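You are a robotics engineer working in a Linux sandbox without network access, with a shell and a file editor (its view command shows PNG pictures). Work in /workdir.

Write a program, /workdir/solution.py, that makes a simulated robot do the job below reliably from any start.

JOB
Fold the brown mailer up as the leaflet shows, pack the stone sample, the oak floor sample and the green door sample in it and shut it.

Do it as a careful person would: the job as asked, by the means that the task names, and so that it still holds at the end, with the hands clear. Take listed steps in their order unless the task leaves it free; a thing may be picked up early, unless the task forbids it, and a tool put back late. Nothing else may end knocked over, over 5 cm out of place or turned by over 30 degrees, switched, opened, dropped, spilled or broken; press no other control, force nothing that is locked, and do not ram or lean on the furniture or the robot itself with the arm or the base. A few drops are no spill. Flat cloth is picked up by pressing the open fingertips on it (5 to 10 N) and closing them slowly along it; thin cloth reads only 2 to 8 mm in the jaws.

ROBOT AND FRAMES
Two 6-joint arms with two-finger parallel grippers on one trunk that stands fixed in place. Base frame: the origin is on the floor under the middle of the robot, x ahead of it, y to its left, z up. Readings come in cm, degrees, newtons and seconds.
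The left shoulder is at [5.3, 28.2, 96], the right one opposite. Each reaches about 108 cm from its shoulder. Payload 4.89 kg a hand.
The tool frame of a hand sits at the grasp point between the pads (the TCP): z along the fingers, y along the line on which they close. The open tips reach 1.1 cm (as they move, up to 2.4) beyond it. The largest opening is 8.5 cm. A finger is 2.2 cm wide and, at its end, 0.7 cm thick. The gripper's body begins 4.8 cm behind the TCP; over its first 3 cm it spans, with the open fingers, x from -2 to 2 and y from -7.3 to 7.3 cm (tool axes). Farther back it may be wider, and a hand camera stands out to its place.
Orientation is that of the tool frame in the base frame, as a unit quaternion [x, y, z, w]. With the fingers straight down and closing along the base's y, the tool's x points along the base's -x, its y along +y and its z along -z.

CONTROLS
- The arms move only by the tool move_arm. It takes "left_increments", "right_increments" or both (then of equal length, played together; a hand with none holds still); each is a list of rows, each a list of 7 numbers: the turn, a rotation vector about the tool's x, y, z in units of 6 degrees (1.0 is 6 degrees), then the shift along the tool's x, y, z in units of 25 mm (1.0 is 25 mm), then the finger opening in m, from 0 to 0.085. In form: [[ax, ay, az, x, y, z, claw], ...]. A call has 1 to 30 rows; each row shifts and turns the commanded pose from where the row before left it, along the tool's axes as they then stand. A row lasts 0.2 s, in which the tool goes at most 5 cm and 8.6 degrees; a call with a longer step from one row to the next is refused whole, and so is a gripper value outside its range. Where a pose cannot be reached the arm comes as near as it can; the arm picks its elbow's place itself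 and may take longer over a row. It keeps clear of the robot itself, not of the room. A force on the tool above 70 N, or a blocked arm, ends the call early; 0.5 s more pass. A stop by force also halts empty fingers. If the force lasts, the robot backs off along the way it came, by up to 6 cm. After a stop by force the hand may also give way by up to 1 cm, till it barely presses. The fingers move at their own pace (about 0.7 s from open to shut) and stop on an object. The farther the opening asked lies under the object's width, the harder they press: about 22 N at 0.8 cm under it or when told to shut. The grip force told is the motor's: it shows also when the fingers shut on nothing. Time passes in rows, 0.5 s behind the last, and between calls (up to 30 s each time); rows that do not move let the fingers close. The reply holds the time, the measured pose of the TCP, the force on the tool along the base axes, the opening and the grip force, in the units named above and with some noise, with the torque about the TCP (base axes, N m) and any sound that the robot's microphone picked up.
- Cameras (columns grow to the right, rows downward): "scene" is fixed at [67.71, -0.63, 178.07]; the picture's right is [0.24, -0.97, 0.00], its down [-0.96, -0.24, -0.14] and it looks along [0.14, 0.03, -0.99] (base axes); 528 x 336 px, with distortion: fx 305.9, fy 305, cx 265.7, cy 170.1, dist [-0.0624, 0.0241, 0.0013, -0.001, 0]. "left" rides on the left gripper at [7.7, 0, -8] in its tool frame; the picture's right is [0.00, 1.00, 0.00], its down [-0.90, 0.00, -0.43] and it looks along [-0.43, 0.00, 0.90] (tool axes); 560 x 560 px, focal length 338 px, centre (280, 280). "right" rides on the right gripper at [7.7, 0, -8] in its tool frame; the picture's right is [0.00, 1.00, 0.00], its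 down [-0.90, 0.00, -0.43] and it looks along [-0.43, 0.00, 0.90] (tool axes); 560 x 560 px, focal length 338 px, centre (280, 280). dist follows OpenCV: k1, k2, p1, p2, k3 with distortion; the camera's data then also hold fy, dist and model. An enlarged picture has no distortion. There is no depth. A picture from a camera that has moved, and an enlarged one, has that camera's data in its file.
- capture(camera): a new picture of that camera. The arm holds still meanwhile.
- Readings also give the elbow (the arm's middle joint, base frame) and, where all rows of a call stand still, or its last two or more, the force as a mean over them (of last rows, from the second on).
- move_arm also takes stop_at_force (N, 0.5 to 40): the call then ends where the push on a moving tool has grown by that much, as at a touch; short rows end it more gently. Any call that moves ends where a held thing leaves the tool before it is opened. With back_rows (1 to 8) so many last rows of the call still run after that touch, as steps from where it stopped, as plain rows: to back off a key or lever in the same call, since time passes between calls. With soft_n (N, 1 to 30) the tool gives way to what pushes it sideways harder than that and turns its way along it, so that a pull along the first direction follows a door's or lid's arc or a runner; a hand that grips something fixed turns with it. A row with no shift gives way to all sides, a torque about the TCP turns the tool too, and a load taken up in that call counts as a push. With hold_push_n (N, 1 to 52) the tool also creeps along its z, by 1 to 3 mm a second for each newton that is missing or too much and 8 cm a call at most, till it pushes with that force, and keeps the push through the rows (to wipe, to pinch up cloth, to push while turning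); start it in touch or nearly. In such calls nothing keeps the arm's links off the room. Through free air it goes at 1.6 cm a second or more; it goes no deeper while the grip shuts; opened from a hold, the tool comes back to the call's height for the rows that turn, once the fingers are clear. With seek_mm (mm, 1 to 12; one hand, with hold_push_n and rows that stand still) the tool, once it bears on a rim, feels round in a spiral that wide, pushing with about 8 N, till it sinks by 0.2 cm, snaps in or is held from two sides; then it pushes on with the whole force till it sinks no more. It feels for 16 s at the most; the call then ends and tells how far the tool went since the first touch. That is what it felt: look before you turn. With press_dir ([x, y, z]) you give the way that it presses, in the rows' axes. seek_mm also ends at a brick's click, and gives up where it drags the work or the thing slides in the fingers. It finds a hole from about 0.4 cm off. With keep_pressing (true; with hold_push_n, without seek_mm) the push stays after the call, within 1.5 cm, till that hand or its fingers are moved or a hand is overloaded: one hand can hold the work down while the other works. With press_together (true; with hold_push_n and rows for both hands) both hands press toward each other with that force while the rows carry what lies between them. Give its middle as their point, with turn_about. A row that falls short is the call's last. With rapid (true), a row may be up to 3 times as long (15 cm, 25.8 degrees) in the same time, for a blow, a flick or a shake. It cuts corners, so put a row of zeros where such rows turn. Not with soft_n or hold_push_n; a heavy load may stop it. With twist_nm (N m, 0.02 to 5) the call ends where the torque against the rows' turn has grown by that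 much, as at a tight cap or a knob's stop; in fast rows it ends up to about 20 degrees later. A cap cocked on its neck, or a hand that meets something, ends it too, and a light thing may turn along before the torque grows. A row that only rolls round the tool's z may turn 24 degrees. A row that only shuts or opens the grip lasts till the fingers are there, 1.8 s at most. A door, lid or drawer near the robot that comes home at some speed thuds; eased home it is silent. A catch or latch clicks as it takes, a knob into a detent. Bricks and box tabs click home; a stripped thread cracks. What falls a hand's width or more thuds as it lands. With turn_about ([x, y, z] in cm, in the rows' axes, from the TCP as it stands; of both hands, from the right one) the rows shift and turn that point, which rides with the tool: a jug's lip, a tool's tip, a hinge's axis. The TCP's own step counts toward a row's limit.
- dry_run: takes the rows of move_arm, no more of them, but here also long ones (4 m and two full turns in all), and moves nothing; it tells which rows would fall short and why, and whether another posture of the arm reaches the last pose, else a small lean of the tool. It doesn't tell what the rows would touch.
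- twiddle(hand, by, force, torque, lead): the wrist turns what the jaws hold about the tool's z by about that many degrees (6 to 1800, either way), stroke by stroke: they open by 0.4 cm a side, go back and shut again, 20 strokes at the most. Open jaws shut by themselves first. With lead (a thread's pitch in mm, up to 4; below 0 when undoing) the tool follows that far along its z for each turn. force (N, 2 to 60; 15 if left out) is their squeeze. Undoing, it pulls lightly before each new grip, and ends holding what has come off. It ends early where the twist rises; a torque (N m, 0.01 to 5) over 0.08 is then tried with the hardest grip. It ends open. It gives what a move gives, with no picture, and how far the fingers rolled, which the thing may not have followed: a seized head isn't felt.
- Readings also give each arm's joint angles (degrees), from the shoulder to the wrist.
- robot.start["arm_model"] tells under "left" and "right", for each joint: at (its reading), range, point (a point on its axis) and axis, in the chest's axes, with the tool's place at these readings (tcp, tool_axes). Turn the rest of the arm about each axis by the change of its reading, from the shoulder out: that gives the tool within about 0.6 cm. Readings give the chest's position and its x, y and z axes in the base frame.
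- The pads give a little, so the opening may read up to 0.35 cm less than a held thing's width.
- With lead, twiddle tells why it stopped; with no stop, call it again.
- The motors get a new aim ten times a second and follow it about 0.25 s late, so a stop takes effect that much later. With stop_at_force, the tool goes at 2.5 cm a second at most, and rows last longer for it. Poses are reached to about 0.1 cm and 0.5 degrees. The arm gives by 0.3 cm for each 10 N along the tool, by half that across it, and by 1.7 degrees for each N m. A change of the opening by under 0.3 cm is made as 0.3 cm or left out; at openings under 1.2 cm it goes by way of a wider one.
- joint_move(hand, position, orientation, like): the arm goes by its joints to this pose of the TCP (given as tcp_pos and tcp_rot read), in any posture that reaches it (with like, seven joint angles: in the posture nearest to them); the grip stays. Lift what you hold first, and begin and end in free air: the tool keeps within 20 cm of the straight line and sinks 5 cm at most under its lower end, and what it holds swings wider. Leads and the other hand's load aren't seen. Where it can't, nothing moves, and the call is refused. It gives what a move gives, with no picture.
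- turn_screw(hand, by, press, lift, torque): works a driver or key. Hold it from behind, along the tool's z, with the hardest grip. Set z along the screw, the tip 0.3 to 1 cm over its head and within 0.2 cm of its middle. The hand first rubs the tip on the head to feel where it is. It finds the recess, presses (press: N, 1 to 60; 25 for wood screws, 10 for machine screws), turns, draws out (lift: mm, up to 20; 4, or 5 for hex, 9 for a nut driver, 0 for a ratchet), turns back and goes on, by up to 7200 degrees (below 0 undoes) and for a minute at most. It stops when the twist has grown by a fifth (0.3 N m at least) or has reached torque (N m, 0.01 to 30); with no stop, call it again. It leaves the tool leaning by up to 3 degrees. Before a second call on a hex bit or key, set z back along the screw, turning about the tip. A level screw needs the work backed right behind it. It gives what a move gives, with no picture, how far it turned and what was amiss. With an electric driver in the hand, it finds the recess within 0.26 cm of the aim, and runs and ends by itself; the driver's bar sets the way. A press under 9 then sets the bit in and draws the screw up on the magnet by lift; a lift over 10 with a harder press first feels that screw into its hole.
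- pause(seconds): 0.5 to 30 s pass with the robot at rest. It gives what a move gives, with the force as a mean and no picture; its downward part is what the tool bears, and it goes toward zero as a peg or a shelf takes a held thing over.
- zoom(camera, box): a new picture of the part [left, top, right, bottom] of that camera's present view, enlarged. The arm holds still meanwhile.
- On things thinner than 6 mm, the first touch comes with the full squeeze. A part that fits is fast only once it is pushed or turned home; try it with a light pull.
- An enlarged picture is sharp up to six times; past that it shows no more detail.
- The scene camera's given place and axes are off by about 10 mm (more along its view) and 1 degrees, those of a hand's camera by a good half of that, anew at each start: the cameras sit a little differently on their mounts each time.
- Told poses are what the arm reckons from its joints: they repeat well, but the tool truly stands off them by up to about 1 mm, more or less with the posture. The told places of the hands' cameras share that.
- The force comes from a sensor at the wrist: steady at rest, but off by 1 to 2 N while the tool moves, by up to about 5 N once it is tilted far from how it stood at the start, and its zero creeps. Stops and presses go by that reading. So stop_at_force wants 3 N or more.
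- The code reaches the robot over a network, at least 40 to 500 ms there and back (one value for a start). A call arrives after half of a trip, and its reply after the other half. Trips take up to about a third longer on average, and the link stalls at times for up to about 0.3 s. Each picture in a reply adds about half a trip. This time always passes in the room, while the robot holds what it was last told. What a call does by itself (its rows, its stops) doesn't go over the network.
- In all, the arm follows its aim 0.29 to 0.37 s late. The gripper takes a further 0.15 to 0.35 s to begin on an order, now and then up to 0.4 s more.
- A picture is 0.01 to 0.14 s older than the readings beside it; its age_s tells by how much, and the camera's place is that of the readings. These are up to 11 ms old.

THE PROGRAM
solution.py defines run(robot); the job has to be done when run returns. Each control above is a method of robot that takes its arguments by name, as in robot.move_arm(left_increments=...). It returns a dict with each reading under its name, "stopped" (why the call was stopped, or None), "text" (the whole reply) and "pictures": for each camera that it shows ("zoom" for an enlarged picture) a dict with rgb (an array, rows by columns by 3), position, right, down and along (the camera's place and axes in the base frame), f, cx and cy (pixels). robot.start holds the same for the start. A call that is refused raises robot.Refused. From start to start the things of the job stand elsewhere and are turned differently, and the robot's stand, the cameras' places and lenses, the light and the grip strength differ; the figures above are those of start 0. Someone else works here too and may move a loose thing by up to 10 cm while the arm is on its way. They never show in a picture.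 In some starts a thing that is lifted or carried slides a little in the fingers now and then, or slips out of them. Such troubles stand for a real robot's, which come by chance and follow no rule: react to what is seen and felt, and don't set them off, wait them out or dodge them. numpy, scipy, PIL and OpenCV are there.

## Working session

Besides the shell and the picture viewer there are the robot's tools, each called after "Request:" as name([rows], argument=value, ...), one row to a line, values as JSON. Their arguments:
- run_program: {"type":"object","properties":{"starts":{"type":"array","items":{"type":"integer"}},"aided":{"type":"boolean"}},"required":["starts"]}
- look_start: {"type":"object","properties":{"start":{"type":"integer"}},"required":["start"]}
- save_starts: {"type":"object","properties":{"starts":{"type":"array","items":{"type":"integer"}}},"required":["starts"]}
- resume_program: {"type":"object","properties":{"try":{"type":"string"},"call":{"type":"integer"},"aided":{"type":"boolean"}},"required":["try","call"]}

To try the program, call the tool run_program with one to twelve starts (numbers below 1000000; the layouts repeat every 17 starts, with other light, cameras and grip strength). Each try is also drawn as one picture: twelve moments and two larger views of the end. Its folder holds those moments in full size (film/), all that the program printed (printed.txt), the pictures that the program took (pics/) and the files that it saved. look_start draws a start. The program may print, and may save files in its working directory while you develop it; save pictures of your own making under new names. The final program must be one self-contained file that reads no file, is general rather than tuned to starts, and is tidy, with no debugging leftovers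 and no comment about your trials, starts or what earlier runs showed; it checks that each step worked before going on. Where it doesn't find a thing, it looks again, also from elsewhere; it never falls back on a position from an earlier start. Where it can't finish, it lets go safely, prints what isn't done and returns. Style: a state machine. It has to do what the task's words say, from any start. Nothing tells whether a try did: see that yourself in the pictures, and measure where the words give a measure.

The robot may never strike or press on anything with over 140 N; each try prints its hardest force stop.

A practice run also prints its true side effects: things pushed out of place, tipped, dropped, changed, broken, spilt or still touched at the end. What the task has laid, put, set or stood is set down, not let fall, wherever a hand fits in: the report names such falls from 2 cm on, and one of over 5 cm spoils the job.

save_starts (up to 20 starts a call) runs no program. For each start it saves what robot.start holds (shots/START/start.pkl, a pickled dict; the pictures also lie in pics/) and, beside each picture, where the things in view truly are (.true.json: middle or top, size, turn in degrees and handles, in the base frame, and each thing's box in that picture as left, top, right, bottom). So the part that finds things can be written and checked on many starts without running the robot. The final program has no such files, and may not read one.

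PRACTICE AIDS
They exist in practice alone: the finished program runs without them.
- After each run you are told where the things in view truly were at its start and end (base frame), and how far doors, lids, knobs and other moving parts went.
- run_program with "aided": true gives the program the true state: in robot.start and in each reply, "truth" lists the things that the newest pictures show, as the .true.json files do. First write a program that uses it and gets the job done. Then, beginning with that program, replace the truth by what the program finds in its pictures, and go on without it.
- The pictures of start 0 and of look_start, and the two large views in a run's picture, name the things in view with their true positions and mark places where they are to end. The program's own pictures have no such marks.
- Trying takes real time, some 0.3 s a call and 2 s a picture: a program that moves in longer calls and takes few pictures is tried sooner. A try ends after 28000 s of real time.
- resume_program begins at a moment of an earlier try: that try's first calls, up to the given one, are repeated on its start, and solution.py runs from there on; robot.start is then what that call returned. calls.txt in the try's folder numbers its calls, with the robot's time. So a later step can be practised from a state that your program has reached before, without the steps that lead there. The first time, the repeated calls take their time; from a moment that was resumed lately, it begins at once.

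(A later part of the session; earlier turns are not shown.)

Request:
run_program(starts=[11,0,1,3,4,7,8,2], aided=true)

```text
start 11: the program ran to its end; ended at 297 s after 194 calls; force stops 0; side effects: none; picture: runs/045_start11/film.png
truly, at the start (base frame, cm): brown mailer middle [86.3, -6.3, 74.1], turned 139.0 degrees; stone sample middle [83.9, 36.3, 74.9], turned 128.0 degrees; brown mailer inside top [86.0, -6.6, 74.3], turned 139.0 degrees; oak floor sample middle [80.7, -45.6, 74.8], turned 90.0 degrees; green door sample middle [92.3, 21.0, 74.8], turned 166.0 degrees; brown mailer tuck flap middle [68.6, -27.0, 74.1], turned to -0.0 degrees (shut 90.0, open 0.0); brown mailer right lid wing middle [65.8, -13.2, 74.1], turned to 0.0 degrees (shut 90.0, open 0.0); brown mailer lid middle [74.3, -20.3, 74.1], turned to -0.0 degrees (shut 90.0, open 0.0); brown mailer left lid wing middle [82.6, -27.6, 74.1], turned to 0.0 degrees (shut 90.0, open 0.0); brown mailer right back ear middle [71.0, -5.3, 74.1], turned to 0.0 degrees (shut 90.0, open 0.0); brown mailer back wall middle [80.2, -13.4, 74.1], turned to -0.0 degrees (shut 90.0, open 0.0); brown mailer right inner wall middle [71.1, 6.6, 74.1], turned to 0.0 degrees (shut 90.0, open 0.0); brown mailer right wall top middle [73.7, 4.4, 74.1], turned to 0.0 degrees (shut 90.0, open 0.0); brown mailer left back ear middle [89.6, -21.2, 74.1], turned to 0.0 degrees (shut 90.0, open 0.0); brown mailer right outer wall middle [76.4, 2.1, 74.1], turned to 0.0 degrees (shut 90.0, open 0.0); brown mailer right front ear middle [82.9, 8.6, 74.1], turned to -0.0 degrees (shut 90.0, open 0.0)
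truly, at the end (base frame, cm): brown mailer middle [75.6, 2.6, 74.1], turned -92.0 degrees; stone sample middle [83.9, 36.3, 74.9], turned 128.0 degrees; brown mailer inside top [76.0, 2.6, 74.3], turned -92.0 degrees; oak floor sample middle [80.7, -45.6, 74.8], turned 90.0 degrees; green door sample middle [75.3, 47.0, 74.8], turned -180.0 degrees; brown mailer left lid wing middle [85.2, 13.3, 86.0], turned to 0.2 degrees (shut 90.0, open 0.0); brown mailer left front ear middle [68.3, 15.2, 76.7], turned to 0.0 degrees (shut 90.0, open 0.0); brown mailer right lid wing middle [84.3, -8.8, 86.0], turned to 1.3 degrees (shut 90.0, open 0.0); brown mailer left inner wall middle [76.4, 22.5, 74.2], turned to -0.0 degrees (shut 90.0, open 0.0); brown mailer left wall top middle [76.3, 19.1, 74.2], turned to -0.0 degrees (shut 90.0, open 0.0); brown mailer tuck flap middle [88.2, 2.1, 94.0], turned to -1.3 degrees (shut 90.0, open 0.0); brown mailer right inner wall middle [74.7, -17.3, 74.2], turned to -0.0 degrees (shut 90.0, open 0.0); brown mailer right front ear middle [67.3, -9.3, 76.7], turned to 0.4 degrees (shut 90.0, open 0.0); brown mailer left outer wall middle [76.1, 15.6, 74.2], turned to 0.3 degrees (shut 90.0, open 0.0); brown mailer right wall top middle [74.9, -13.8, 74.2], turned to 0.1 degrees (shut 90.0, open 0.0); brown mailer left back ear middle [84.3, 13.9, 77.0], turned to -40.7 degrees (shut 90.0, open 0.0)
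truly, parts that move: brown mailer tuck flap turns from 90 (shut) to 0 (open) degrees: -0 at the start, -3.8 to 0.2 on the way, -1.3 at the end; brown mailer right lid wing turns from 90 (shut) to 0 (open) degrees: 0 at the start, 0 to 5.3 on the way, 1.3 at the end; brown mailer lid turns from 90 (shut) to 0 (open) degrees: -0 at the start, -37.2 to 6.8 on the way, -16.3 at the end; brown mailer left lid wing turns from 90 (shut) to 0 (open) degrees: 0 at the start, 0 to 0.2 on the way, 0.2 at the end; brown mailer right back ear turns from 90 (shut) to 0 (open) degrees: 0 at the start, -77.8 to 0.2 on the way, -41 at the end; brown mailer back wall turns from 90 (shut) to 0 (open) degrees: -0 at the start, -0 to 161 on the way, 83.6 at the end; brown mailer right inner wall turns from 90 (shut) to 0 (open) degrees: 0 at the start, 0 to 0 on the way, -0 at the end; brown mailer right wall top turns from 90 (shut) to 0 (open) degrees: 0 at the start, 0 to 0.1 on the way, 0.1 at the end
ears: a hand fell short (right)
ears: a hand fell short (right)
ears: a hand fell short (right)
ears: a hand fell short (right)
ears: a hand fell short (right)
Not done: fold the mailer up, pack the stone sample, pack the oak floor sample, pack the green door sample, shut the mailer

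start 0: the program ran to its end; ended at 739 s after 390 calls; force stops 0; side effects: none; picture: runs/045_start0/film.png
truly, at the start (base frame, cm): brown mailer middle [72.8, -2.3, 74.1], turned -83.0 degrees; stone sample middle [88.5, 26.2, 74.9], turned 67.0 degrees; brown mailer inside top [73.2, -2.3, 74.3], turned -83.0 degrees; oak floor sample middle [86.1, -29.5, 74.8], turned -157.0 degrees; green door sample middle [76.3, 27.8, 74.8], turned 8.0 degrees; brown mailer right front ear middle [65.2, -15.6, 74.1], turned to -0.0 degrees (shut 90.0, open 0.0); brown mailer right inner wall middle [75.2, -22.1, 74.1], turned to 0.0 degrees (shut 90.0, open 0.0); brown mailer right wall top middle [74.8, -18.7, 74.1], turned to 0.0 degrees (shut 90.0, open 0.0); brown mailer right outer wall middle [74.4, -15.2, 74.1], turned to 0.0 degrees (shut 90.0, open 0.0); brown mailer front wall middle [63.6, -3.4, 74.1], turned to 0.0 degrees (shut 90.0, open 0.0); brown mailer left inner wall middle [70.5, 17.4, 74.1], turned to 0.0 degrees (shut 90.0, open 0.0); brown mailer left front ear middle [62.3, 8.7, 74.1], turned to -0.0 degrees (shut 90.0, open 0.0); brown mailer right back ear middle [83.4, -13.4, 74.1], turned to 0.0 degrees (shut 90.0, open 0.0); brown mailer left wall top middle [70.9, 14.0, 74.1], turned to 0.0 degrees (shut 90.0, open 0.0); brown mailer left outer wall middle [71.3, 10.6, 74.1], turned to 0.0 degrees (shut 90.0, open 0.0); brown mailer back wall middle [82.1, -1.2, 74.1], turned to -0.0 degrees (shut 90.0, open 0.0)
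truly, at the end (base frame, cm): brown mailer left wall top middle [69.2, 12.5, 80.4], turned to 93.3 degrees (shut 90.0, open 0.0); brown mailer left outer wall middle [69.2, 12.8, 77.3], turned to 89.6 degrees (shut 90.0, open 0.0); brown mailer left lid wing middle [69.4, 11.2, 77.9], turned to 103.3 degrees (shut 90.0, open 0.0); brown mailer left inner wall middle [69.3, 12.1, 77.3], turned to 86.1 degrees (shut 90.0, open 0.0); brown mailer right wall top middle [70.4, -6.5, 80.5], turned to 87.9 degrees (shut 90.0, open 0.0); brown mailer right outer wall middle [70.5, -6.8, 77.3], turned to 89.6 degrees (shut 90.0, open 0.0); brown mailer lid middle [69.9, 3.0, 80.2], turned to 91.2 degrees (shut 90.0, open 0.0); brown mailer right inner wall middle [70.4, -6.1, 77.4], turned to 91.5 degrees (shut 90.0, open 0.0); brown mailer right lid wing middle [70.4, -5.4, 77.9], turned to 98.0 degrees (shut 90.0, open 0.0)
truly, parts that move: brown mailer right front ear turns from 90 (shut) to 0 (open) degrees: -0 at the start, -0 to 169.9 on the way, 89.5 at the end; brown mailer right inner wall turns from 90 (shut) to 0 (open) degrees: 0 at the start, 0 to 109.2 on the way, 91.5 at the end; brown mailer right wall top turns from 90 (shut) to 0 (open) degrees: 0 at the start, 0 to 99.2 on the way, 87.9 at the end; brown mailer right outer wall turns from 90 (shut) to 0 (open) degrees: 0 at the start, -0.3 to 90.4 on the way, 89.6 at the end; brown mailer front wall turns from 90 (shut) to 0 (open) degrees: 0 at the start, 0 to 108.2 on the way, 89.3 at the end; brown mailer left inner wall turns from 90 (shut) to 0 (open) degrees: 0 at the start, 0 to 108.5 on the way, 86.1 at the end; brown mailer left front ear turns from 90 (shut) to 0 (open) degrees: -0 at the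 start, -0 to 172 on the way, 89.7 at the end; brown mailer right back ear turns from 90 (shut) to 0 (open) degrees: 0 at the start, -78.3 to 162.7 on the way, 89.6 at the end
shut: the mailer has moved
The mailer is folded, packed and shut.

start 1: the program ran to its end; ended at 674 s after 379 calls; force stops 0; side effects: none; picture: runs/045_start1/film.png
truly, at the start (base frame, cm): brown mailer middle [76.2, -2.9, 74.1], turned -113.0 degrees; stone sample middle [63.9, 22.8, 74.9], turned -173.0 degrees; brown mailer inside top [76.6, -3.1, 74.3], turned -113.0 degrees; oak floor sample middle [81.3, -29.1, 74.8], turned 57.0 degrees; green door sample middle [74.0, 27.2, 74.8], turned -114.0 degrees; brown mailer right front ear middle [63.0, -10.7, 74.1], turned to -0.0 degrees (shut 90.0, open 0.0); brown mailer right inner wall middle [68.6, -21.3, 74.1], turned to 0.0 degrees (shut 90.0, open 0.0); brown mailer right wall top middle [69.9, -18.2, 74.1], turned to 0.0 degrees (shut 90.0, open 0.0); brown mailer right outer wall middle [71.2, -14.9, 74.1], turned to 0.0 degrees (shut 90.0, open 0.0); brown mailer front wall middle [67.7, 0.6, 74.1], turned to 0.0 degrees (shut 90.0, open 0.0); brown mailer right back ear middle [80.0, -17.8, 74.1], turned to 0.0 degrees (shut 90.0, open 0.0); brown mailer left front ear middle [72.5, 11.9, 74.1], turned to -0.0 degrees (shut 90.0, open 0.0); brown mailer left inner wall middle [83.9, 15.4, 74.1], turned to 0.0 degrees (shut 90.0, open 0.0); brown mailer back wall middle [84.8, -6.5, 74.1], turned to -0.0 degrees (shut 90.0, open 0.0); brown mailer left wall top middle [82.6, 12.3, 74.1], turned to 0.0 degrees (shut 90.0, open 0.0); brown mailer left outer wall middle [81.2, 9.1, 74.1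], turned to 0.0 degrees (shut 90.0, open 0.0)
truly, at the end (base frame, cm): brown mailer left wall top middle [67.0, 12.9, 80.4], turned to 93.0 degrees (shut 90.0, open 0.0); brown mailer left outer wall middle [66.9, 13.2, 77.3], turned to 89.6 degrees (shut 90.0, open 0.0); brown mailer left lid wing middle [67.0, 11.5, 77.9], turned to 103.3 degrees (shut 90.0, open 0.0); brown mailer left inner wall middle [67.0, 12.5, 77.3], turned to 86.3 degrees (shut 90.0, open 0.0); brown mailer right wall top middle [67.9, -6.2, 80.4], turned to 90.7 degrees (shut 90.0, open 0.0); brown mailer lid middle [67.4, 3.4, 80.2], turned to 91.1 degrees (shut 90.0, open 0.0)
truly, parts that move: brown mailer right front ear turns from 90 (shut) to 0 (open) degrees: -0 at the start, -0 to 169.5 on the way, 89.5 at the end; brown mailer right inner wall turns from 90 (shut) to 0 (open) degrees: 0 at the start, 0 to 109.7 on the way, 88.6 at the end; brown mailer right wall top turns from 90 (shut) to 0 (open) degrees: 0 at the start, 0 to 99.3 on the way, 90.7 at the end; brown mailer right outer wall turns from 90 (shut) to 0 (open) degrees: 0 at the start, -0.3 to 90.4 on the way, 89.6 at the end; brown mailer front wall turns from 90 (shut) to 0 (open) degrees: 0 at the start, 0 to 108.4 on the way, 89.2 at the end; brown mailer right back ear turns from 90 (shut) to 0 (open) degrees: 0 at the start, -78.7 to 165.5 on the way, 89.5 at the end; brown mailer left front ear turns from 90 (shut) to 0 (open) degrees: -0 at the start, -0 to 171.4 on the way, 89.7 at the end; brown mailer left inner wall turns from 90 (shut) to 0 (open) degrees: 0 at the start, 0 to 108.7 on the way, 86.3 at the end
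The mailer is folded, packed and shut.

start 3: the program ran to its end; ended at 780 s after 380 calls; force stops 0; side effects: none; picture: runs/045_start3/film.png
truly, at the start (base frame, cm): brown mailer middle [78.9, -15.4, 74.1], turned 26.0 degrees; stone sample middle [64.4, 20.1, 74.9], turned 92.0 degrees; brown mailer inside top [78.8, -15.0, 74.3], turned 26.0 degrees; oak floor sample middle [85.8, -35.0, 74.8], turned -10.0 degrees; green door sample middle [89.7, 20.4, 74.8], turned -28.0 degrees; brown mailer left inner wall middle [61.0, -24.0, 74.1], turned to 0.0 degrees (shut 90.0, open 0.0); brown mailer left wall top middle [64.1, -22.5, 74.1], turned to 0.0 degrees (shut 90.0, open 0.0); brown mailer tuck flap middle [67.2, 9.2, 74.1], turned to -0.0 degrees (shut 90.0, open 0.0); brown mailer left outer wall middle [67.2, -21.0, 74.1], turned to 0.0 degrees (shut 90.0, open 0.0); brown mailer left front ear middle [71.9, -28.9, 74.1], turned to -0.0 degrees (shut 90.0, open 0.0); brown mailer left back ear middle [63.9, -12.4, 74.1], turned to 0.0 degrees (shut 90.0, open 0.0); brown mailer left lid wing middle [61.0, -3.4, 74.1], turned to 0.0 degrees (shut 90.0, open 0.0); brown mailer lid middle [71.0, 1.3, 74.1], turned to -0.0 degrees (shut 90.0, open 0.0); brown mailer front wall middle [82.9, -23.8, 74.1], turned to 0.0 degrees (shut 90.0, open 0.0); brown mailer right lid wing middle [80.9, 6.1, 74.1], turned to 0.0 degrees (shut 90.0, open 0.0); brown mailer back wall middle [74.9, -7.0, 74.1], turned to -0.0 degrees (shut 90.0, open 0.0)
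truly, at the end (base frame, cm): brown mailer middle [67.6, 3.2, 74.1], turned -89.0 degrees; brown mailer left wall top middle [67.3, 12.7, 80.5], turned to 90.3 degrees (shut 90.0, open 0.0); brown mailer left outer wall middle [67.3, 13.0, 77.3], turned to 89.6 degrees (shut 90.0, open 0.0); brown mailer left inner wall middle [67.4, 12.3, 77.3], turned to 89.0 degrees (shut 90.0, open 0.0); brown mailer left lid wing middle [67.4, 11.3, 77.9], turned to 103.3 degrees (shut 90.0, open 0.0); brown mailer right wall top middle [67.8, -6.4, 80.4], turned to 92.6 degrees (shut 90.0, open 0.0)
truly, parts that move: brown mailer left inner wall turns from 90 (shut) to 0 (open) degrees: 0 at the start, 0 to 108.9 on the way, 89 at the end; brown mailer left wall top turns from 90 (shut) to 0 (open) degrees: 0 at the start, 0 to 99.1 on the way, 90.3 at the end; brown mailer tuck flap turns from 90 (shut) to 0 (open) degrees: -0 at the start, -3.2 to 113.4 on the way, 88.5 at the end; brown mailer left outer wall turns from 90 (shut) to 0 (open) degrees: 0 at the start, 0 to 90.4 on the way, 89.6 at the end; brown mailer left front ear turns from 90 (shut) to 0 (open) degrees: -0 at the start, -0 to 172 on the way, 90 at the end; brown mailer left back ear turns from 90 (shut) to 0 (open) degrees: 0 at the start, -78.4 to 164.8 on the way, 89.8 at the end; brown mailer left lid wing turns from 90 (shut) to 0 (open) degrees: 0 at the start, 0 to 172 on the way, 103.3 at the end; brown mailer lid turns from 90 (shut) to 0 (open) degrees: -0 at the start, -38.2 to 91.1 on the way, 91.1 at the end
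The mailer is folded, packed and shut.

start 4: the program ran to its end; ended at 583 s after 343 calls; force stops 0; side effects: none; picture: runs/045_start4/film.png
truly, at the start (base frame, cm): brown mailer middle [73.4, -2.8, 74.1], turned -80.0 degrees; stone sample middle [86.9, 33.2, 74.9], turned -132.0 degrees; brown mailer inside top [73.8, -2.7, 74.3], turned -80.0 degrees; oak floor sample middle [73.7, -37.6, 74.8], turned -30.0 degrees; green door sample middle [98.5, 25.0, 74.8], turned -62.0 degrees; brown mailer right front ear middle [66.4, -16.4, 74.1], turned to -0.0 degrees (shut 90.0, open 0.0); brown mailer left inner wall middle [70.1, 16.9, 74.1], turned to 0.0 degrees (shut 90.0, open 0.0); brown mailer left front ear middle [62.3, 7.8, 74.1], turned to -0.0 degrees (shut 90.0, open 0.0); brown mailer left wall top middle [70.7, 13.5, 74.1], turned to 0.0 degrees (shut 90.0, open 0.0); brown mailer left outer wall middle [71.3, 10.1, 74.1], turned to 0.0 degrees (shut 90.0, open 0.0); brown mailer right inner wall middle [76.8, -22.4, 74.1], turned to 0.0 degrees (shut 90.0, open 0.0); brown mailer right wall top middle [76.2, -19.0, 74.1], turned to 0.0 degrees (shut 90.0, open 0.0); brown mailer right outer wall middle [75.6, -15.6, 74.1], turned to 0.0 degrees (shut 90.0, open 0.0); brown mailer front wall middle [64.3, -4.3, 74.1], turned to 0.0 degrees (shut 90.0, open 0.0); brown mailer left back ear middle [80.4, 10.8, 74.1], turned to 0.0 degrees (shut 90.0, open 0.0); brown mailer right back ear middle [84.5, -13.3, 74.1], turned to 0.0 degrees (shut 90.0, open 0.0)
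truly, at the end (base frame, cm): brown mailer middle [69.6, 3.1, 74.1], turned -85.0 degrees; brown mailer left wall top middle [68.8, 12.6, 80.4], turned to 92.8 degrees (shut 90.0, open 0.0); brown mailer left outer wall middle [68.7, 12.9, 77.3], turned to 89.6 degrees (shut 90.0, open 0.0); brown mailer left lid wing middle [68.9, 11.3, 77.9], turned to 103.3 degrees (shut 90.0, open 0.0); brown mailer left inner wall middle [68.8, 12.2, 77.3], turned to 86.5 degrees (shut 90.0, open 0.0); brown mailer right wall top middle [70.4, -6.4, 80.5], turned to 89.6 degrees (shut 90.0, open 0.0); brown mailer lid middle [69.6, 3.1, 80.2], turned to 91.0 degrees (shut 90.0, open 0.0); brown mailer right outer wall middle [70.5, -6.7, 77.3], turned to 89.6 degrees (shut 90.0, open 0.0); brown mailer right inner wall middle [70.4, -6.0, 77.4], turned to 89.8 degrees (shut 90.0, open 0.0); brown mailer right lid wing middle [70.4, -5.2, 77.9], turned to 97.8 degrees (shut 90.0, open 0.0)
truly, parts that move: brown mailer right front ear turns from 90 (shut) to 0 (open) degrees: -0 at the start, -0 to 169.3 on the way, 89.5 at the end; brown mailer left inner wall turns from 90 (shut) to 0 (open) degrees: 0 at the start, 0 to 108.9 on the way, 86.5 at the end; brown mailer left front ear turns from 90 (shut) to 0 (open) degrees: -0 at the start, -0 to 170.9 on the way, 89.6 at the end; brown mailer left wall top turns from 90 (shut) to 0 (open) degrees: 0 at the start, 0 to 99.3 on the way, 92.8 at the end; brown mailer left outer wall turns from 90 (shut) to 0 (open) degrees: 0 at the start, 0 to 90.4 on the way, 89.6 at the end; brown mailer right inner wall turns from 90 (shut) to 0 (open) degrees: 0 at the start, 0 to 109.8 on the way, 89.8 at the end; brown mailer right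 wall top turns from 90 (shut) to 0 (open) degrees: 0 at the start, 0 to 99.4 on the way, 89.6 at the end; brown mailer right outer wall turns from 90 (shut) to 0 (open) degrees: 0 at the start, -0.3 to 90.4 on the way, 89.6 at the end
The mailer is folded, packed and shut.

start 7: the program ran to its end; ended at 604 s after 343 calls; force stops 0; side effects: none; picture: runs/045_start7/film.png
truly, at the start (base frame, cm): brown mailer middle [75.1, 7.2, 74.1], turned -101.0 degrees; stone sample middle [95.7, 27.4, 74.9], turned 147.0 degrees; brown mailer inside top [75.5, 7.1, 74.3], turned -101.0 degrees; oak floor sample middle [82.5, -25.5, 74.8], turned 154.0 degrees; green door sample middle [91.5, 46.0, 74.8], turned 167.0 degrees; brown mailer right front ear middle [63.7, -3.0, 74.1], turned to -0.0 degrees (shut 90.0, open 0.0); brown mailer right inner wall middle [71.1, -12.3, 74.1], turned to 0.0 degrees (shut 90.0, open 0.0); brown mailer right wall top middle [71.8, -9.0, 74.1], turned to 0.0 degrees (shut 90.0, open 0.0); brown mailer right outer wall middle [72.5, -5.5, 74.1], turned to 0.0 degrees (shut 90.0, open 0.0); brown mailer right back ear middle [81.7, -6.6, 74.1], turned to 0.0 degrees (shut 90.0, open 0.0); brown mailer front wall middle [66.0, 9.0, 74.1], turned to 0.0 degrees (shut 90.0, open 0.0); brown mailer left front ear middle [68.6, 21.0, 74.1], turned to -0.0 degrees (shut 90.0, open 0.0); brown mailer back wall middle [84.2, 5.3, 74.1], turned to -0.0 degrees (shut 90.0, open 0.0); brown mailer left inner wall middle [79.1, 26.7, 74.1], turned to 0.0 degrees (shut 90.0, open 0.0); brown mailer right lid wing middle [91.1, -7.3, 74.1], turned to 0.0 degrees (shut 90.0, open 0.0); brown mailer left wall top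 middle [78.4, 23.4, 74.1], turned to 0.0 degrees (shut 90.0, open 0.0)
truly, at the end (base frame, cm): brown mailer middle [70.0, 3.2, 74.1], turned -85.0 degrees; brown mailer left wall top middle [69.1, 12.7, 80.4], turned to 91.8 degrees (shut 90.0, open 0.0); brown mailer left outer wall middle [69.0, 13.0, 77.3], turned to 89.6 degrees (shut 90.0, open 0.0); brown mailer left lid wing middle [69.2, 11.4, 77.9], turned to 103.3 degrees (shut 90.0, open 0.0); brown mailer left inner wall middle [69.1, 12.3, 77.3], turned to 87.5 degrees (shut 90.0, open 0.0); brown mailer right wall top middle [70.9, -6.2, 80.4], turned to 92.3 degrees (shut 90.0, open 0.0); brown mailer lid middle [70.0, 3.2, 80.2], turned to 91.1 degrees (shut 90.0, open 0.0); brown mailer right outer wall middle [70.9, -6.6, 77.3], turned to 89.6 degrees (shut 90.0, open 0.0); brown mailer right inner wall middle [70.8, -5.9, 77.3], turned to 87.1 degrees (shut 90.0, open 0.0); brown mailer right lid wing middle [70.8, -5.1, 77.9], turned to 98.0 degrees (shut 90.0, open 0.0)
truly, parts that move: brown mailer right front ear turns from 90 (shut) to 0 (open) degrees: -0 at the start, -0 to 171.2 on the way, 89.5 at the end; brown mailer right inner wall turns from 90 (shut) to 0 (open) degrees: 0 at the start, 0 to 108.7 on the way, 87.1 at the end; brown mailer right wall top turns from 90 (shut) to 0 (open) degrees: 0 at the start, 0 to 99.1 on the way, 92.3 at the end; brown mailer right outer wall turns from 90 (shut) to 0 (open) degrees: 0 at the start, -0.2 to 90.4 on the way, 89.6 at the end; brown mailer right back ear turns from 90 (shut) to 0 (open) degrees: 0 at the start, -78.9 to 162.9 on the way, 89.6 at the end; brown mailer front wall turns from 90 (shut) to 0 (open) degrees: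 0 at the start, 0 to 109.9 on the way, 89.3 at the end; brown mailer left front ear turns from 90 (shut) to 0 (open) degrees: -0 at the start, -0 to 170.7 on the way, 89.7 at the end; brown mailer back wall turns from 90 (shut) to 0 (open) degrees: -0 at the start, -0 to 161.5 on the way, 91.1 at the end
The mailer is folded, packed and shut.

start 8: the program ran to its end; ended at 554 s after 329 calls; force stops 0; side effects: none; picture: runs/045_start8/film.png
truly, at the start (base frame, cm): brown mailer middle [82.9, 4.2, 74.1], turned 140.0 degrees; stone sample middle [75.4, 36.4, 74.9], turned -27.0 degrees; brown mailer inside top [82.6, 3.9, 74.3], turned 140.0 degrees; oak floor sample middle [78.4, -30.6, 74.8], turned -3.0 degrees; green door sample middle [94.4, 37.8, 74.8], turned 28.0 degrees; brown mailer tuck flap middle [65.4, -16.7, 74.1], turned to -0.0 degrees (shut 90.0, open 0.0); brown mailer right lid wing middle [62.5, -3.0, 74.1], turned to 0.0 degrees (shut 90.0, open 0.0); brown mailer lid middle [71.0, -10.0, 74.1], turned to -0.0 degrees (shut 90.0, open 0.0); brown mailer right back ear middle [67.6, 5.0, 74.1], turned to 0.0 degrees (shut 90.0, open 0.0); brown mailer back wall middle [76.9, -3.0, 74.1], turned to -0.0 degrees (shut 90.0, open 0.0); brown mailer left lid wing middle [79.4, -17.1, 74.1], turned to 0.0 degrees (shut 90.0, open 0.0); brown mailer right inner wall middle [67.6, 16.9, 74.1], turned to 0.0 degrees (shut 90.0, open 0.0); brown mailer right front ear middle [79.4, 19.0, 74.1], turned to -0.0 degrees (shut 90.0, open 0.0); brown mailer right wall top middle [70.2, 14.7, 74.1], turned to 0.0 degrees (shut 90.0, open 0.0); brown mailer right outer wall middle [72.9, 12.5, 74.1], turned to 0.0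 degrees (shut 90.0, open 0.0); brown mailer left back ear middle [86.4, -10.7, 74.1], turned to 0.0 degrees (shut 90.0, open 0.0)
truly, at the end (base frame, cm): brown mailer middle [69.4, 3.6, 74.1], turned -88.0 degrees; brown mailer left wall top middle [69.1, 13.1, 80.4], turned to 93.9 degrees (shut 90.0, open 0.0); brown mailer left outer wall middle [69.1, 13.4, 77.3], turned to 89.6 degrees (shut 90.0, open 0.0); brown mailer left lid wing middle [69.2, 11.7, 77.9], turned to 103.3 degrees (shut 90.0, open 0.0); brown mailer left inner wall middle [69.1, 12.7, 77.3], turned to 85.4 degrees (shut 90.0, open 0.0); brown mailer right wall top middle [69.7, -5.9, 80.4], turned to 91.0 degrees (shut 90.0, open 0.0); brown mailer lid middle [69.4, 3.6, 80.2], turned to 91.1 degrees (shut 90.0, open 0.0); brown mailer right outer wall middle [69.7, -6.3, 77.3], turned to 89.6 degrees (shut 90.0, open 0.0); brown mailer right inner wall middle [69.7, -5.6, 77.3], turned to 88.3 degrees (shut 90.0, open 0.0); brown mailer right lid wing middle [69.7, -4.8, 77.9], turned to 97.3 degrees (shut 90.0, open 0.0)
truly, parts that move: brown mailer tuck flap turns from 90 (shut) to 0 (open) degrees: -0 at the start, -3.5 to 114.8 on the way, 88.5 at the end; brown mailer right lid wing turns from 90 (shut) to 0 (open) degrees: 0 at the start, 0 to 172 on the way, 97.3 at the end; brown mailer lid turns from 90 (shut) to 0 (open) degrees: -0 at the start, -37.8 to 91.1 on the way, 91.1 at the end; brown mailer right back ear turns from 90 (shut) to 0 (open) degrees: 0 at the start, -77.8 to 161.5 on the way, 89.5 at the end; brown mailer back wall turns from 90 (shut) to 0 (open) degrees: -0 at the start, -0 to 161 on the way, 91.1 at the end; brown mailer left lid wing turns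 from 90 (shut) to 0 (open) degrees: 0 at the start, 0 to 172 on the way, 103.3 at the end; brown mailer right inner wall turns from 90 (shut) to 0 (open) degrees: 0 at the start, 0 to 109.1 on the way, 88.3 at the end; brown mailer right front ear turns from 90 (shut) to 0 (open) degrees: -0 at the start, -0 to 172 on the way, 89.7 at the end
clear_table: the oak floor sample was missed
The mailer is folded, packed and shut.

start 2: the program ran to its end; ended at 608 s after 378 calls; force stops 0; side effects: none; picture: runs/045_start2/film.png
truly, at the start (base frame, cm): brown mailer middle [74.0, 6.9, 74.1], turned -111.0 degrees; stone sample middle [89.3, 48.1, 74.9], turned 148.0 degrees; brown mailer inside top [74.4, 6.8, 74.3], turned -111.0 degrees; oak floor sample middle [68.1, -26.8, 74.8], turned -146.0 degrees; green door sample middle [72.6, 34.9, 74.8], turned -4.0 degrees; brown mailer right inner wall middle [66.8, -11.7, 74.1], turned to 0.0 degrees (shut 90.0, open 0.0); brown mailer right wall top middle [68.0, -8.5, 74.1], turned to 0.0 degrees (shut 90.0, open 0.0); brown mailer right outer wall middle [69.3, -5.2, 74.1], turned to 0.0 degrees (shut 90.0, open 0.0); brown mailer right front ear middle [61.0, -1.2, 74.1], turned to -0.0 degrees (shut 90.0, open 0.0); brown mailer right back ear middle [78.1, -7.8, 74.1], turned to 0.0 degrees (shut 90.0, open 0.0); brown mailer left front ear middle [69.9, 21.6, 74.1], turned to -0.0 degrees (shut 90.0, open 0.0); brown mailer front wall middle [65.4, 10.3, 74.1], turned to 0.0 degrees (shut 90.0, open 0.0); brown mailer right lid wing middle [87.3, -10.1, 74.1], turned to 0.0 degrees (shut 90.0, open 0.0); brown mailer back wall middle [82.7, 3.5, 74.1], turned to -0.0 degrees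 (shut 90.0, open 0.0); brown mailer left inner wall middle [81.2, 25.5, 74.1], turned to 0.0 degrees (shut 90.0, open 0.0); brown mailer left wall top middle [80.0, 22.3, 74.1], turned to 0.0 degrees (shut 90.0, open 0.0)
truly, at the end (base frame, cm): brown mailer middle [68.1, 2.8, 74.1], turned -87.0 degrees; brown mailer left wall top middle [67.6, 12.3, 80.4], turned to 91.1 degrees (shut 90.0, open 0.0); brown mailer left outer wall middle [67.6, 12.7, 77.3], turned to 89.6 degrees (shut 90.0, open 0.0); brown mailer left inner wall middle [67.7, 12.0, 77.3], turned to 88.3 degrees (shut 90.0, open 0.0); brown mailer left lid wing middle [67.7, 11.0, 77.9], turned to 103.3 degrees (shut 90.0, open 0.0); brown mailer right wall top middle [68.6, -6.7, 80.5], turned to 90.4 degrees (shut 90.0, open 0.0); brown mailer right outer wall middle [68.6, -7.0, 77.3], turned to 89.6 degrees (shut 90.0, open 0.0)
truly, parts that move: brown mailer right inner wall turns from 90 (shut) to 0 (open) degrees: 0 at the start, 0 to 109.8 on the way, 88.9 at the end; brown mailer right wall top turns from 90 (shut) to 0 (open) degrees: 0 at the start, 0 to 99.3 on the way, 90.4 at the end; brown mailer right outer wall turns from 90 (shut) to 0 (open) degrees: 0 at the start, -0.2 to 90.4 on the way, 89.6 at the end; brown mailer right front ear turns from 90 (shut) to 0 (open) degrees: -0 at the start, -0 to 171.5 on the way, 89.5 at the end; brown mailer right back ear turns from 90 (shut) to 0 (open) degrees: 0 at the start, -78.9 to 163 on the way, 89.5 at the end; brown mailer left front ear turns from 90 (shut) to 0 (open) degrees: -0 at the start, -0 to 169.1 on the way, 89.5 at the end; brown mailer front wall turns from 90 (shut) to 0 (open) degrees: 0 at the start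, 0 to 108.7 on the way, 89.3 at the end; brown mailer right lid wing turns from 90 (shut) to 0 (open) degrees: 0 at the start, -0.5 to 172 on the way, 97.7 at the end
pack: the green door sample was missed
The mailer is folded, packed and shut.
```

```bash
cd /workdir; for s in 11 0 1 3 4 7 8 2; do echo "== $s"; dev/lg 045_start$s/ | cut -c1-900; done; grep -h "Tufl=" runs/045_*/log.txt | head -0; for s in 0 1 3 4 7 8 2; do echo $s $(grep -oE 'tufl=[0-9]+' runs/045_start$s/log.txt | cut -d= -f2 | sort -n | tail -1); done
```

```text
== 11

== 0

== 1

== 3

== 4

== 7

== 8

== 2

0 116
1 116
3 113
4 116
7 116
8 115
2 116grep: /workdir/runs/045_start11/calls.txt/log.txt: Not a directory
grep: /workdir/runs/045_start0/calls.txt/log.txt: Not a directory
grep: /workdir/runs/045_start1/calls.txt/log.txt: Not a directory
grep: /workdir/runs/045_start3/calls.txt/log.txt: Not a directory
grep: /workdir/runs/045_start4/calls.txt/log.txt: Not a directory
grep: /workdir/runs/045_start7/calls.txt/log.txt: Not a directory
grep: /workdir/runs/045_start8/calls.txt/log.txt: Not a directory
grep: /workdir/runs/045_start2/calls.txt/log.txt: Not a directory
```

View /workdir/runs/045_start8/film.png

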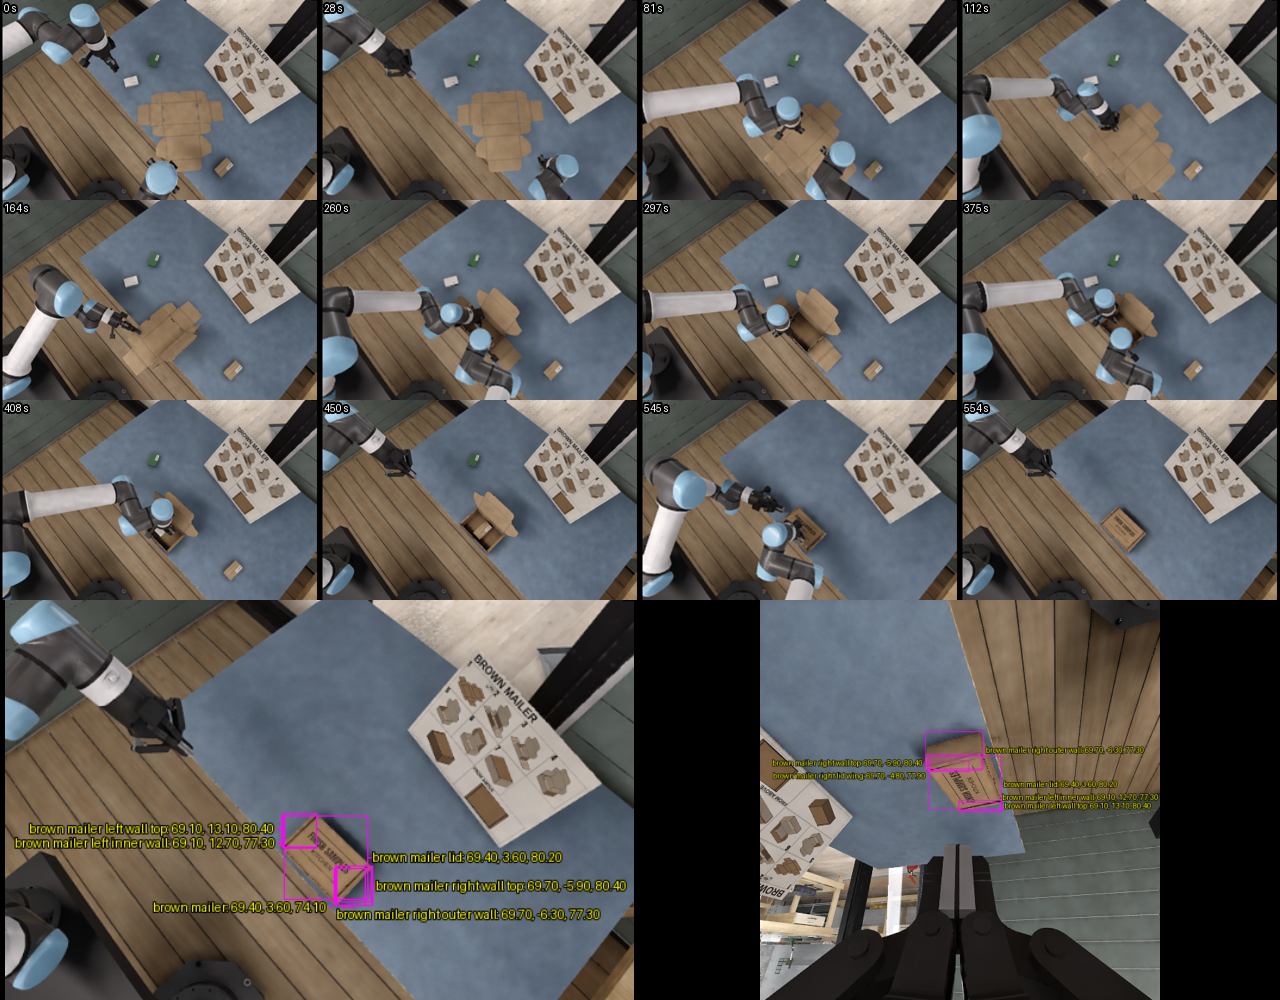

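```bash
cd /workdir; sed -i 's|f=$(ls -d /workdir/runs/$1\* . head -1)/log.txt|f=$( (ls -d /workdir/runs/$1 2>/dev/null \|\| ls -d /workdir/runs/$1*) \| head -1)/log.txt|' dev/lg; for s in 11 0 1 3 4 7 8 2; do echo "== $s"; dev/lg 045_start$s | cut -c1-700; done; dev/lg 045_start11 135 160; ls pics | head -20; ls dev
```

```text
== 11
survey #0;clear_table #12;clear_table #29;align #34;back_wall #77;front_wall #108;ears #121;TROUBLE a hand fell short (right);ears #136;TROUBLE a hand fell short (right);ears #150;TROUBLE a hand fell short (right);ears #165;TROUBLE a hand fell short (right);ears #179;TROUBLE a hand fell short (right);END ears bawa=84 frwa=58 Lbaea=-41 li=-16 Rbaea=-41;
== 0
survey #0;clear_table #12;clear_table #30;clear_table #48;clear_table #66;align #71;back_wall #124;front_wall #155;ears #168;ears #194;side_wall #219;#245 click;side_wall #253;#275 click;pack #283;pack #302;pack #322;shut #342;TROUBLE the mailer has moved;shut #354;END shut bawa=91 frwa=89 Lbaea=90 Lfrea=90 Linwa=86 Lliwi=103 Louwa=90 Lwato=93 li=91 Rbaea=90 Rfrea=90 Rinwa=92 Rliwi=98 Rouwa=90 Rwato=88 tufl=88;
== 1
survey #0;clear_table #12;clear_table #30;clear_table #48;clear_table #66;align #71;back_wall #124;front_wall #155;ears #168;ears #194;side_wall #219;#245 click;side_wall #253;#275 click;pack #283;pack #302;pack #322;shut #342;END shut bawa=91 frwa=89 Lbaea=90 Lfrea=90 Linwa=86 Lliwi=103 Louwa=90 Lwato=93 li=91 Rbaea=90 Rfrea=90 Rinwa=89 Rliwi=98 Rouwa=90 Rwato=91 tufl=88;
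== 3
survey #0;clear_table #12;clear_table #29;clear_table #47;align #52;back_wall #125;front_wall #156;ears #169;ears #195;side_wall #220;#246 click;side_wall #254;#276 click;pack #284;pack #303;pack #323;shut #343;END shut bawa=91 frwa=89 Lbaea=90 Lfrea=90 Linwa=89 Lliwi=103 Louwa=90 Lwato=90 li=91 Rbaea=90 Rfrea=90 Rinwa=87 Rliwi=99 Rouwa=90 Rwato=93 tufl=88;
== 4
survey #0;clear_table #12;align #17;back_wall #80;front_wall #111;ears #124;ears #150;side_wall #175;#201 click;side_wall #209;#231 click;pack #239;pack #258;pack #278;#286 473s draw_near:974 l[-22 30.4 2.2]F[-2 -3 0]w0.0   STOP:the force ;shut #306;END shut bawa=91 frwa=89 Lbaea=90 Lfrea=90 Linwa=86 Lliwi=103 Louwa=90 Lwato=93 li=91 Rbaea=90 Rfrea=90 Rinwa=90 Rliwi=98 Rouwa=90 Rwato=90 tufl=89;
== 7
survey #0;clear_table #12;clear_table #30;align #35;back_wall #88;front_wall #119;ears #132;SHOWS still_shows 0.20;ears #158;side_wall #183;#208 click;side_wall #217;#239 click;pack #247;pack #266;pack #286;shut #306;END shut bawa=91 frwa=89 Lbaea=90 Lfrea=90 Linwa=88 Lliwi=103 Louwa=90 Lwato=92 li=91 Rbaea=90 Rfrea=90 Rinwa=87 Rliwi=98 Rouwa=90 Rwato=92 tufl=88;
== 8
survey #0;clear_table #12;TROUBLE the oak floor sample was missed;clear_table #27;align #31;back_wall #74;front_wall #105;ears #118;ears #144;side_wall #169;#195 click;side_wall #203;#225 click;pack #233;pack #252;pack #272;shut #292;END shut bawa=91 frwa=89 Lbaea=90 Lfrea=90 Linwa=85 Lliwi=103 Louwa=90 Lwato=94 li=91 Rbaea=90 Rfrea=90 Rinwa=88 Rliwi=97 Rouwa=90 Rwato=91 tufl=88;
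== 2
survey #0;clear_table #12;clear_table #30;align #35;back_wall #108;front_wall #139;ears #152;ears #178;side_wall #203;#229 click;side_wall #237;#259 click;pack #267;pack #286;pack #306;TROUBLE the green door sample was missed;pack #319;shut #341;END shut bawa=91 frwa=89 Lbaea=90 Lfrea=90 Linwa=88 Lliwi=103 Louwa=90 Lwato=91 li=91 Rbaea=90 Rfrea=90 Rinwa=89 Rliwi=98 Rouwa=90 Rwato=90 tufl=88;
#135 202s let_go:862 r[20.6 14.5 14.4]F[2 2 2]w0.0    
#136 205s rest:892 l[-28 -8.9 36]F[-1 1 1]w0.0 r[34 -9.2 36.2]F[-1 2 1]w0.0    
STATE ears #136
LOOK ears 2 [75.8 3] -92.4 err [0.1 0.1] -0.4 n 510
#140 208s take_fron:1187 l[-6 -10.2 6.7]F[-1 0 0]w4.96 box[0.1 -0.1]0   
#141 210s take_fron:1188 l[-6 -7.8 2.8]F[-1 0 0]w4.96    
#142 212s take_fron:1189 l[-6 -7.6 2.5]F[-1 0 0]w0.28 box[0.2 0.1]-1   
#143 214s take_fron:1191 l[-6 -6.2 3.1]F[0 0 1]w0.28 box[0.2 0]0 frwa=88  
LOOK ears 1 [75.9 2.9] -92.4 err [0.1 0.1] 0.6 n 431
#146 218s ears:1209 r[19.8 14.5 13.4]F[2 2 2]w0.0 box[0.2 0]-1   
TROUBLE a hand fell short (right)
#147 220s let_go:859 l[-6 -6.1 3.1]F[1 0 0]w2.8 box[0.3 1.5]-3 frwa=60  
#148 222s let_go:862 l[-6.1 -6.1 25.7]F[0 0 0]w2.8  frwa=58  
#149 223s let_go:862 r[20.6 14.6 14.1]F[1 2 2]w0.0    
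#150 226s rest:892 l[-27.4 -11.9 36]F[-1 1 1]w0.0 r[34.3 -9.4 36]F[-1 2 1]w0.0    
STATE ears #150
LOOK ears 2 [77.5 2.7] -95.5 err [0.1 0.1] -0.5 n 611
#154 230s take_fron:1187 l[-6 -10.3 6.6]F[-2 0 -1]w5.01 box[0.1 -0.1]1   
#155 233s take_fron:1188 l[-6.1 -7.8 2.9]F[-1 0 0]w5.01    
#156 234s take_fron:1189 l[-6.1 -7.6 2.6]F[-1 0 0]w0.28 box[0.2 0.1]-0   
#157 236s take_fron:1191 l[-6 -6.1 3]F[0 0 0]w0.28 box[0.2 0]1 frwa=89  
LOOK ears 1 [77.6 2.5] -95.5 err [0.1 0] -0.5 n 428
#160 239s carry:1175 l[-5.3 -10.3 3]F[1 1 1]w0.28 box[0.4 -3.7]6   
chk.py
e1.py
e2.py
e3.py
e4.py
geom.py
lg
lib0.py
mk.sh
paths.py
pre.py
s1.py
s2.py
s3.py
s4.py
s5.py
s6.py
s7.py
s7b.py
tile.py
v1.py
v2.py
```

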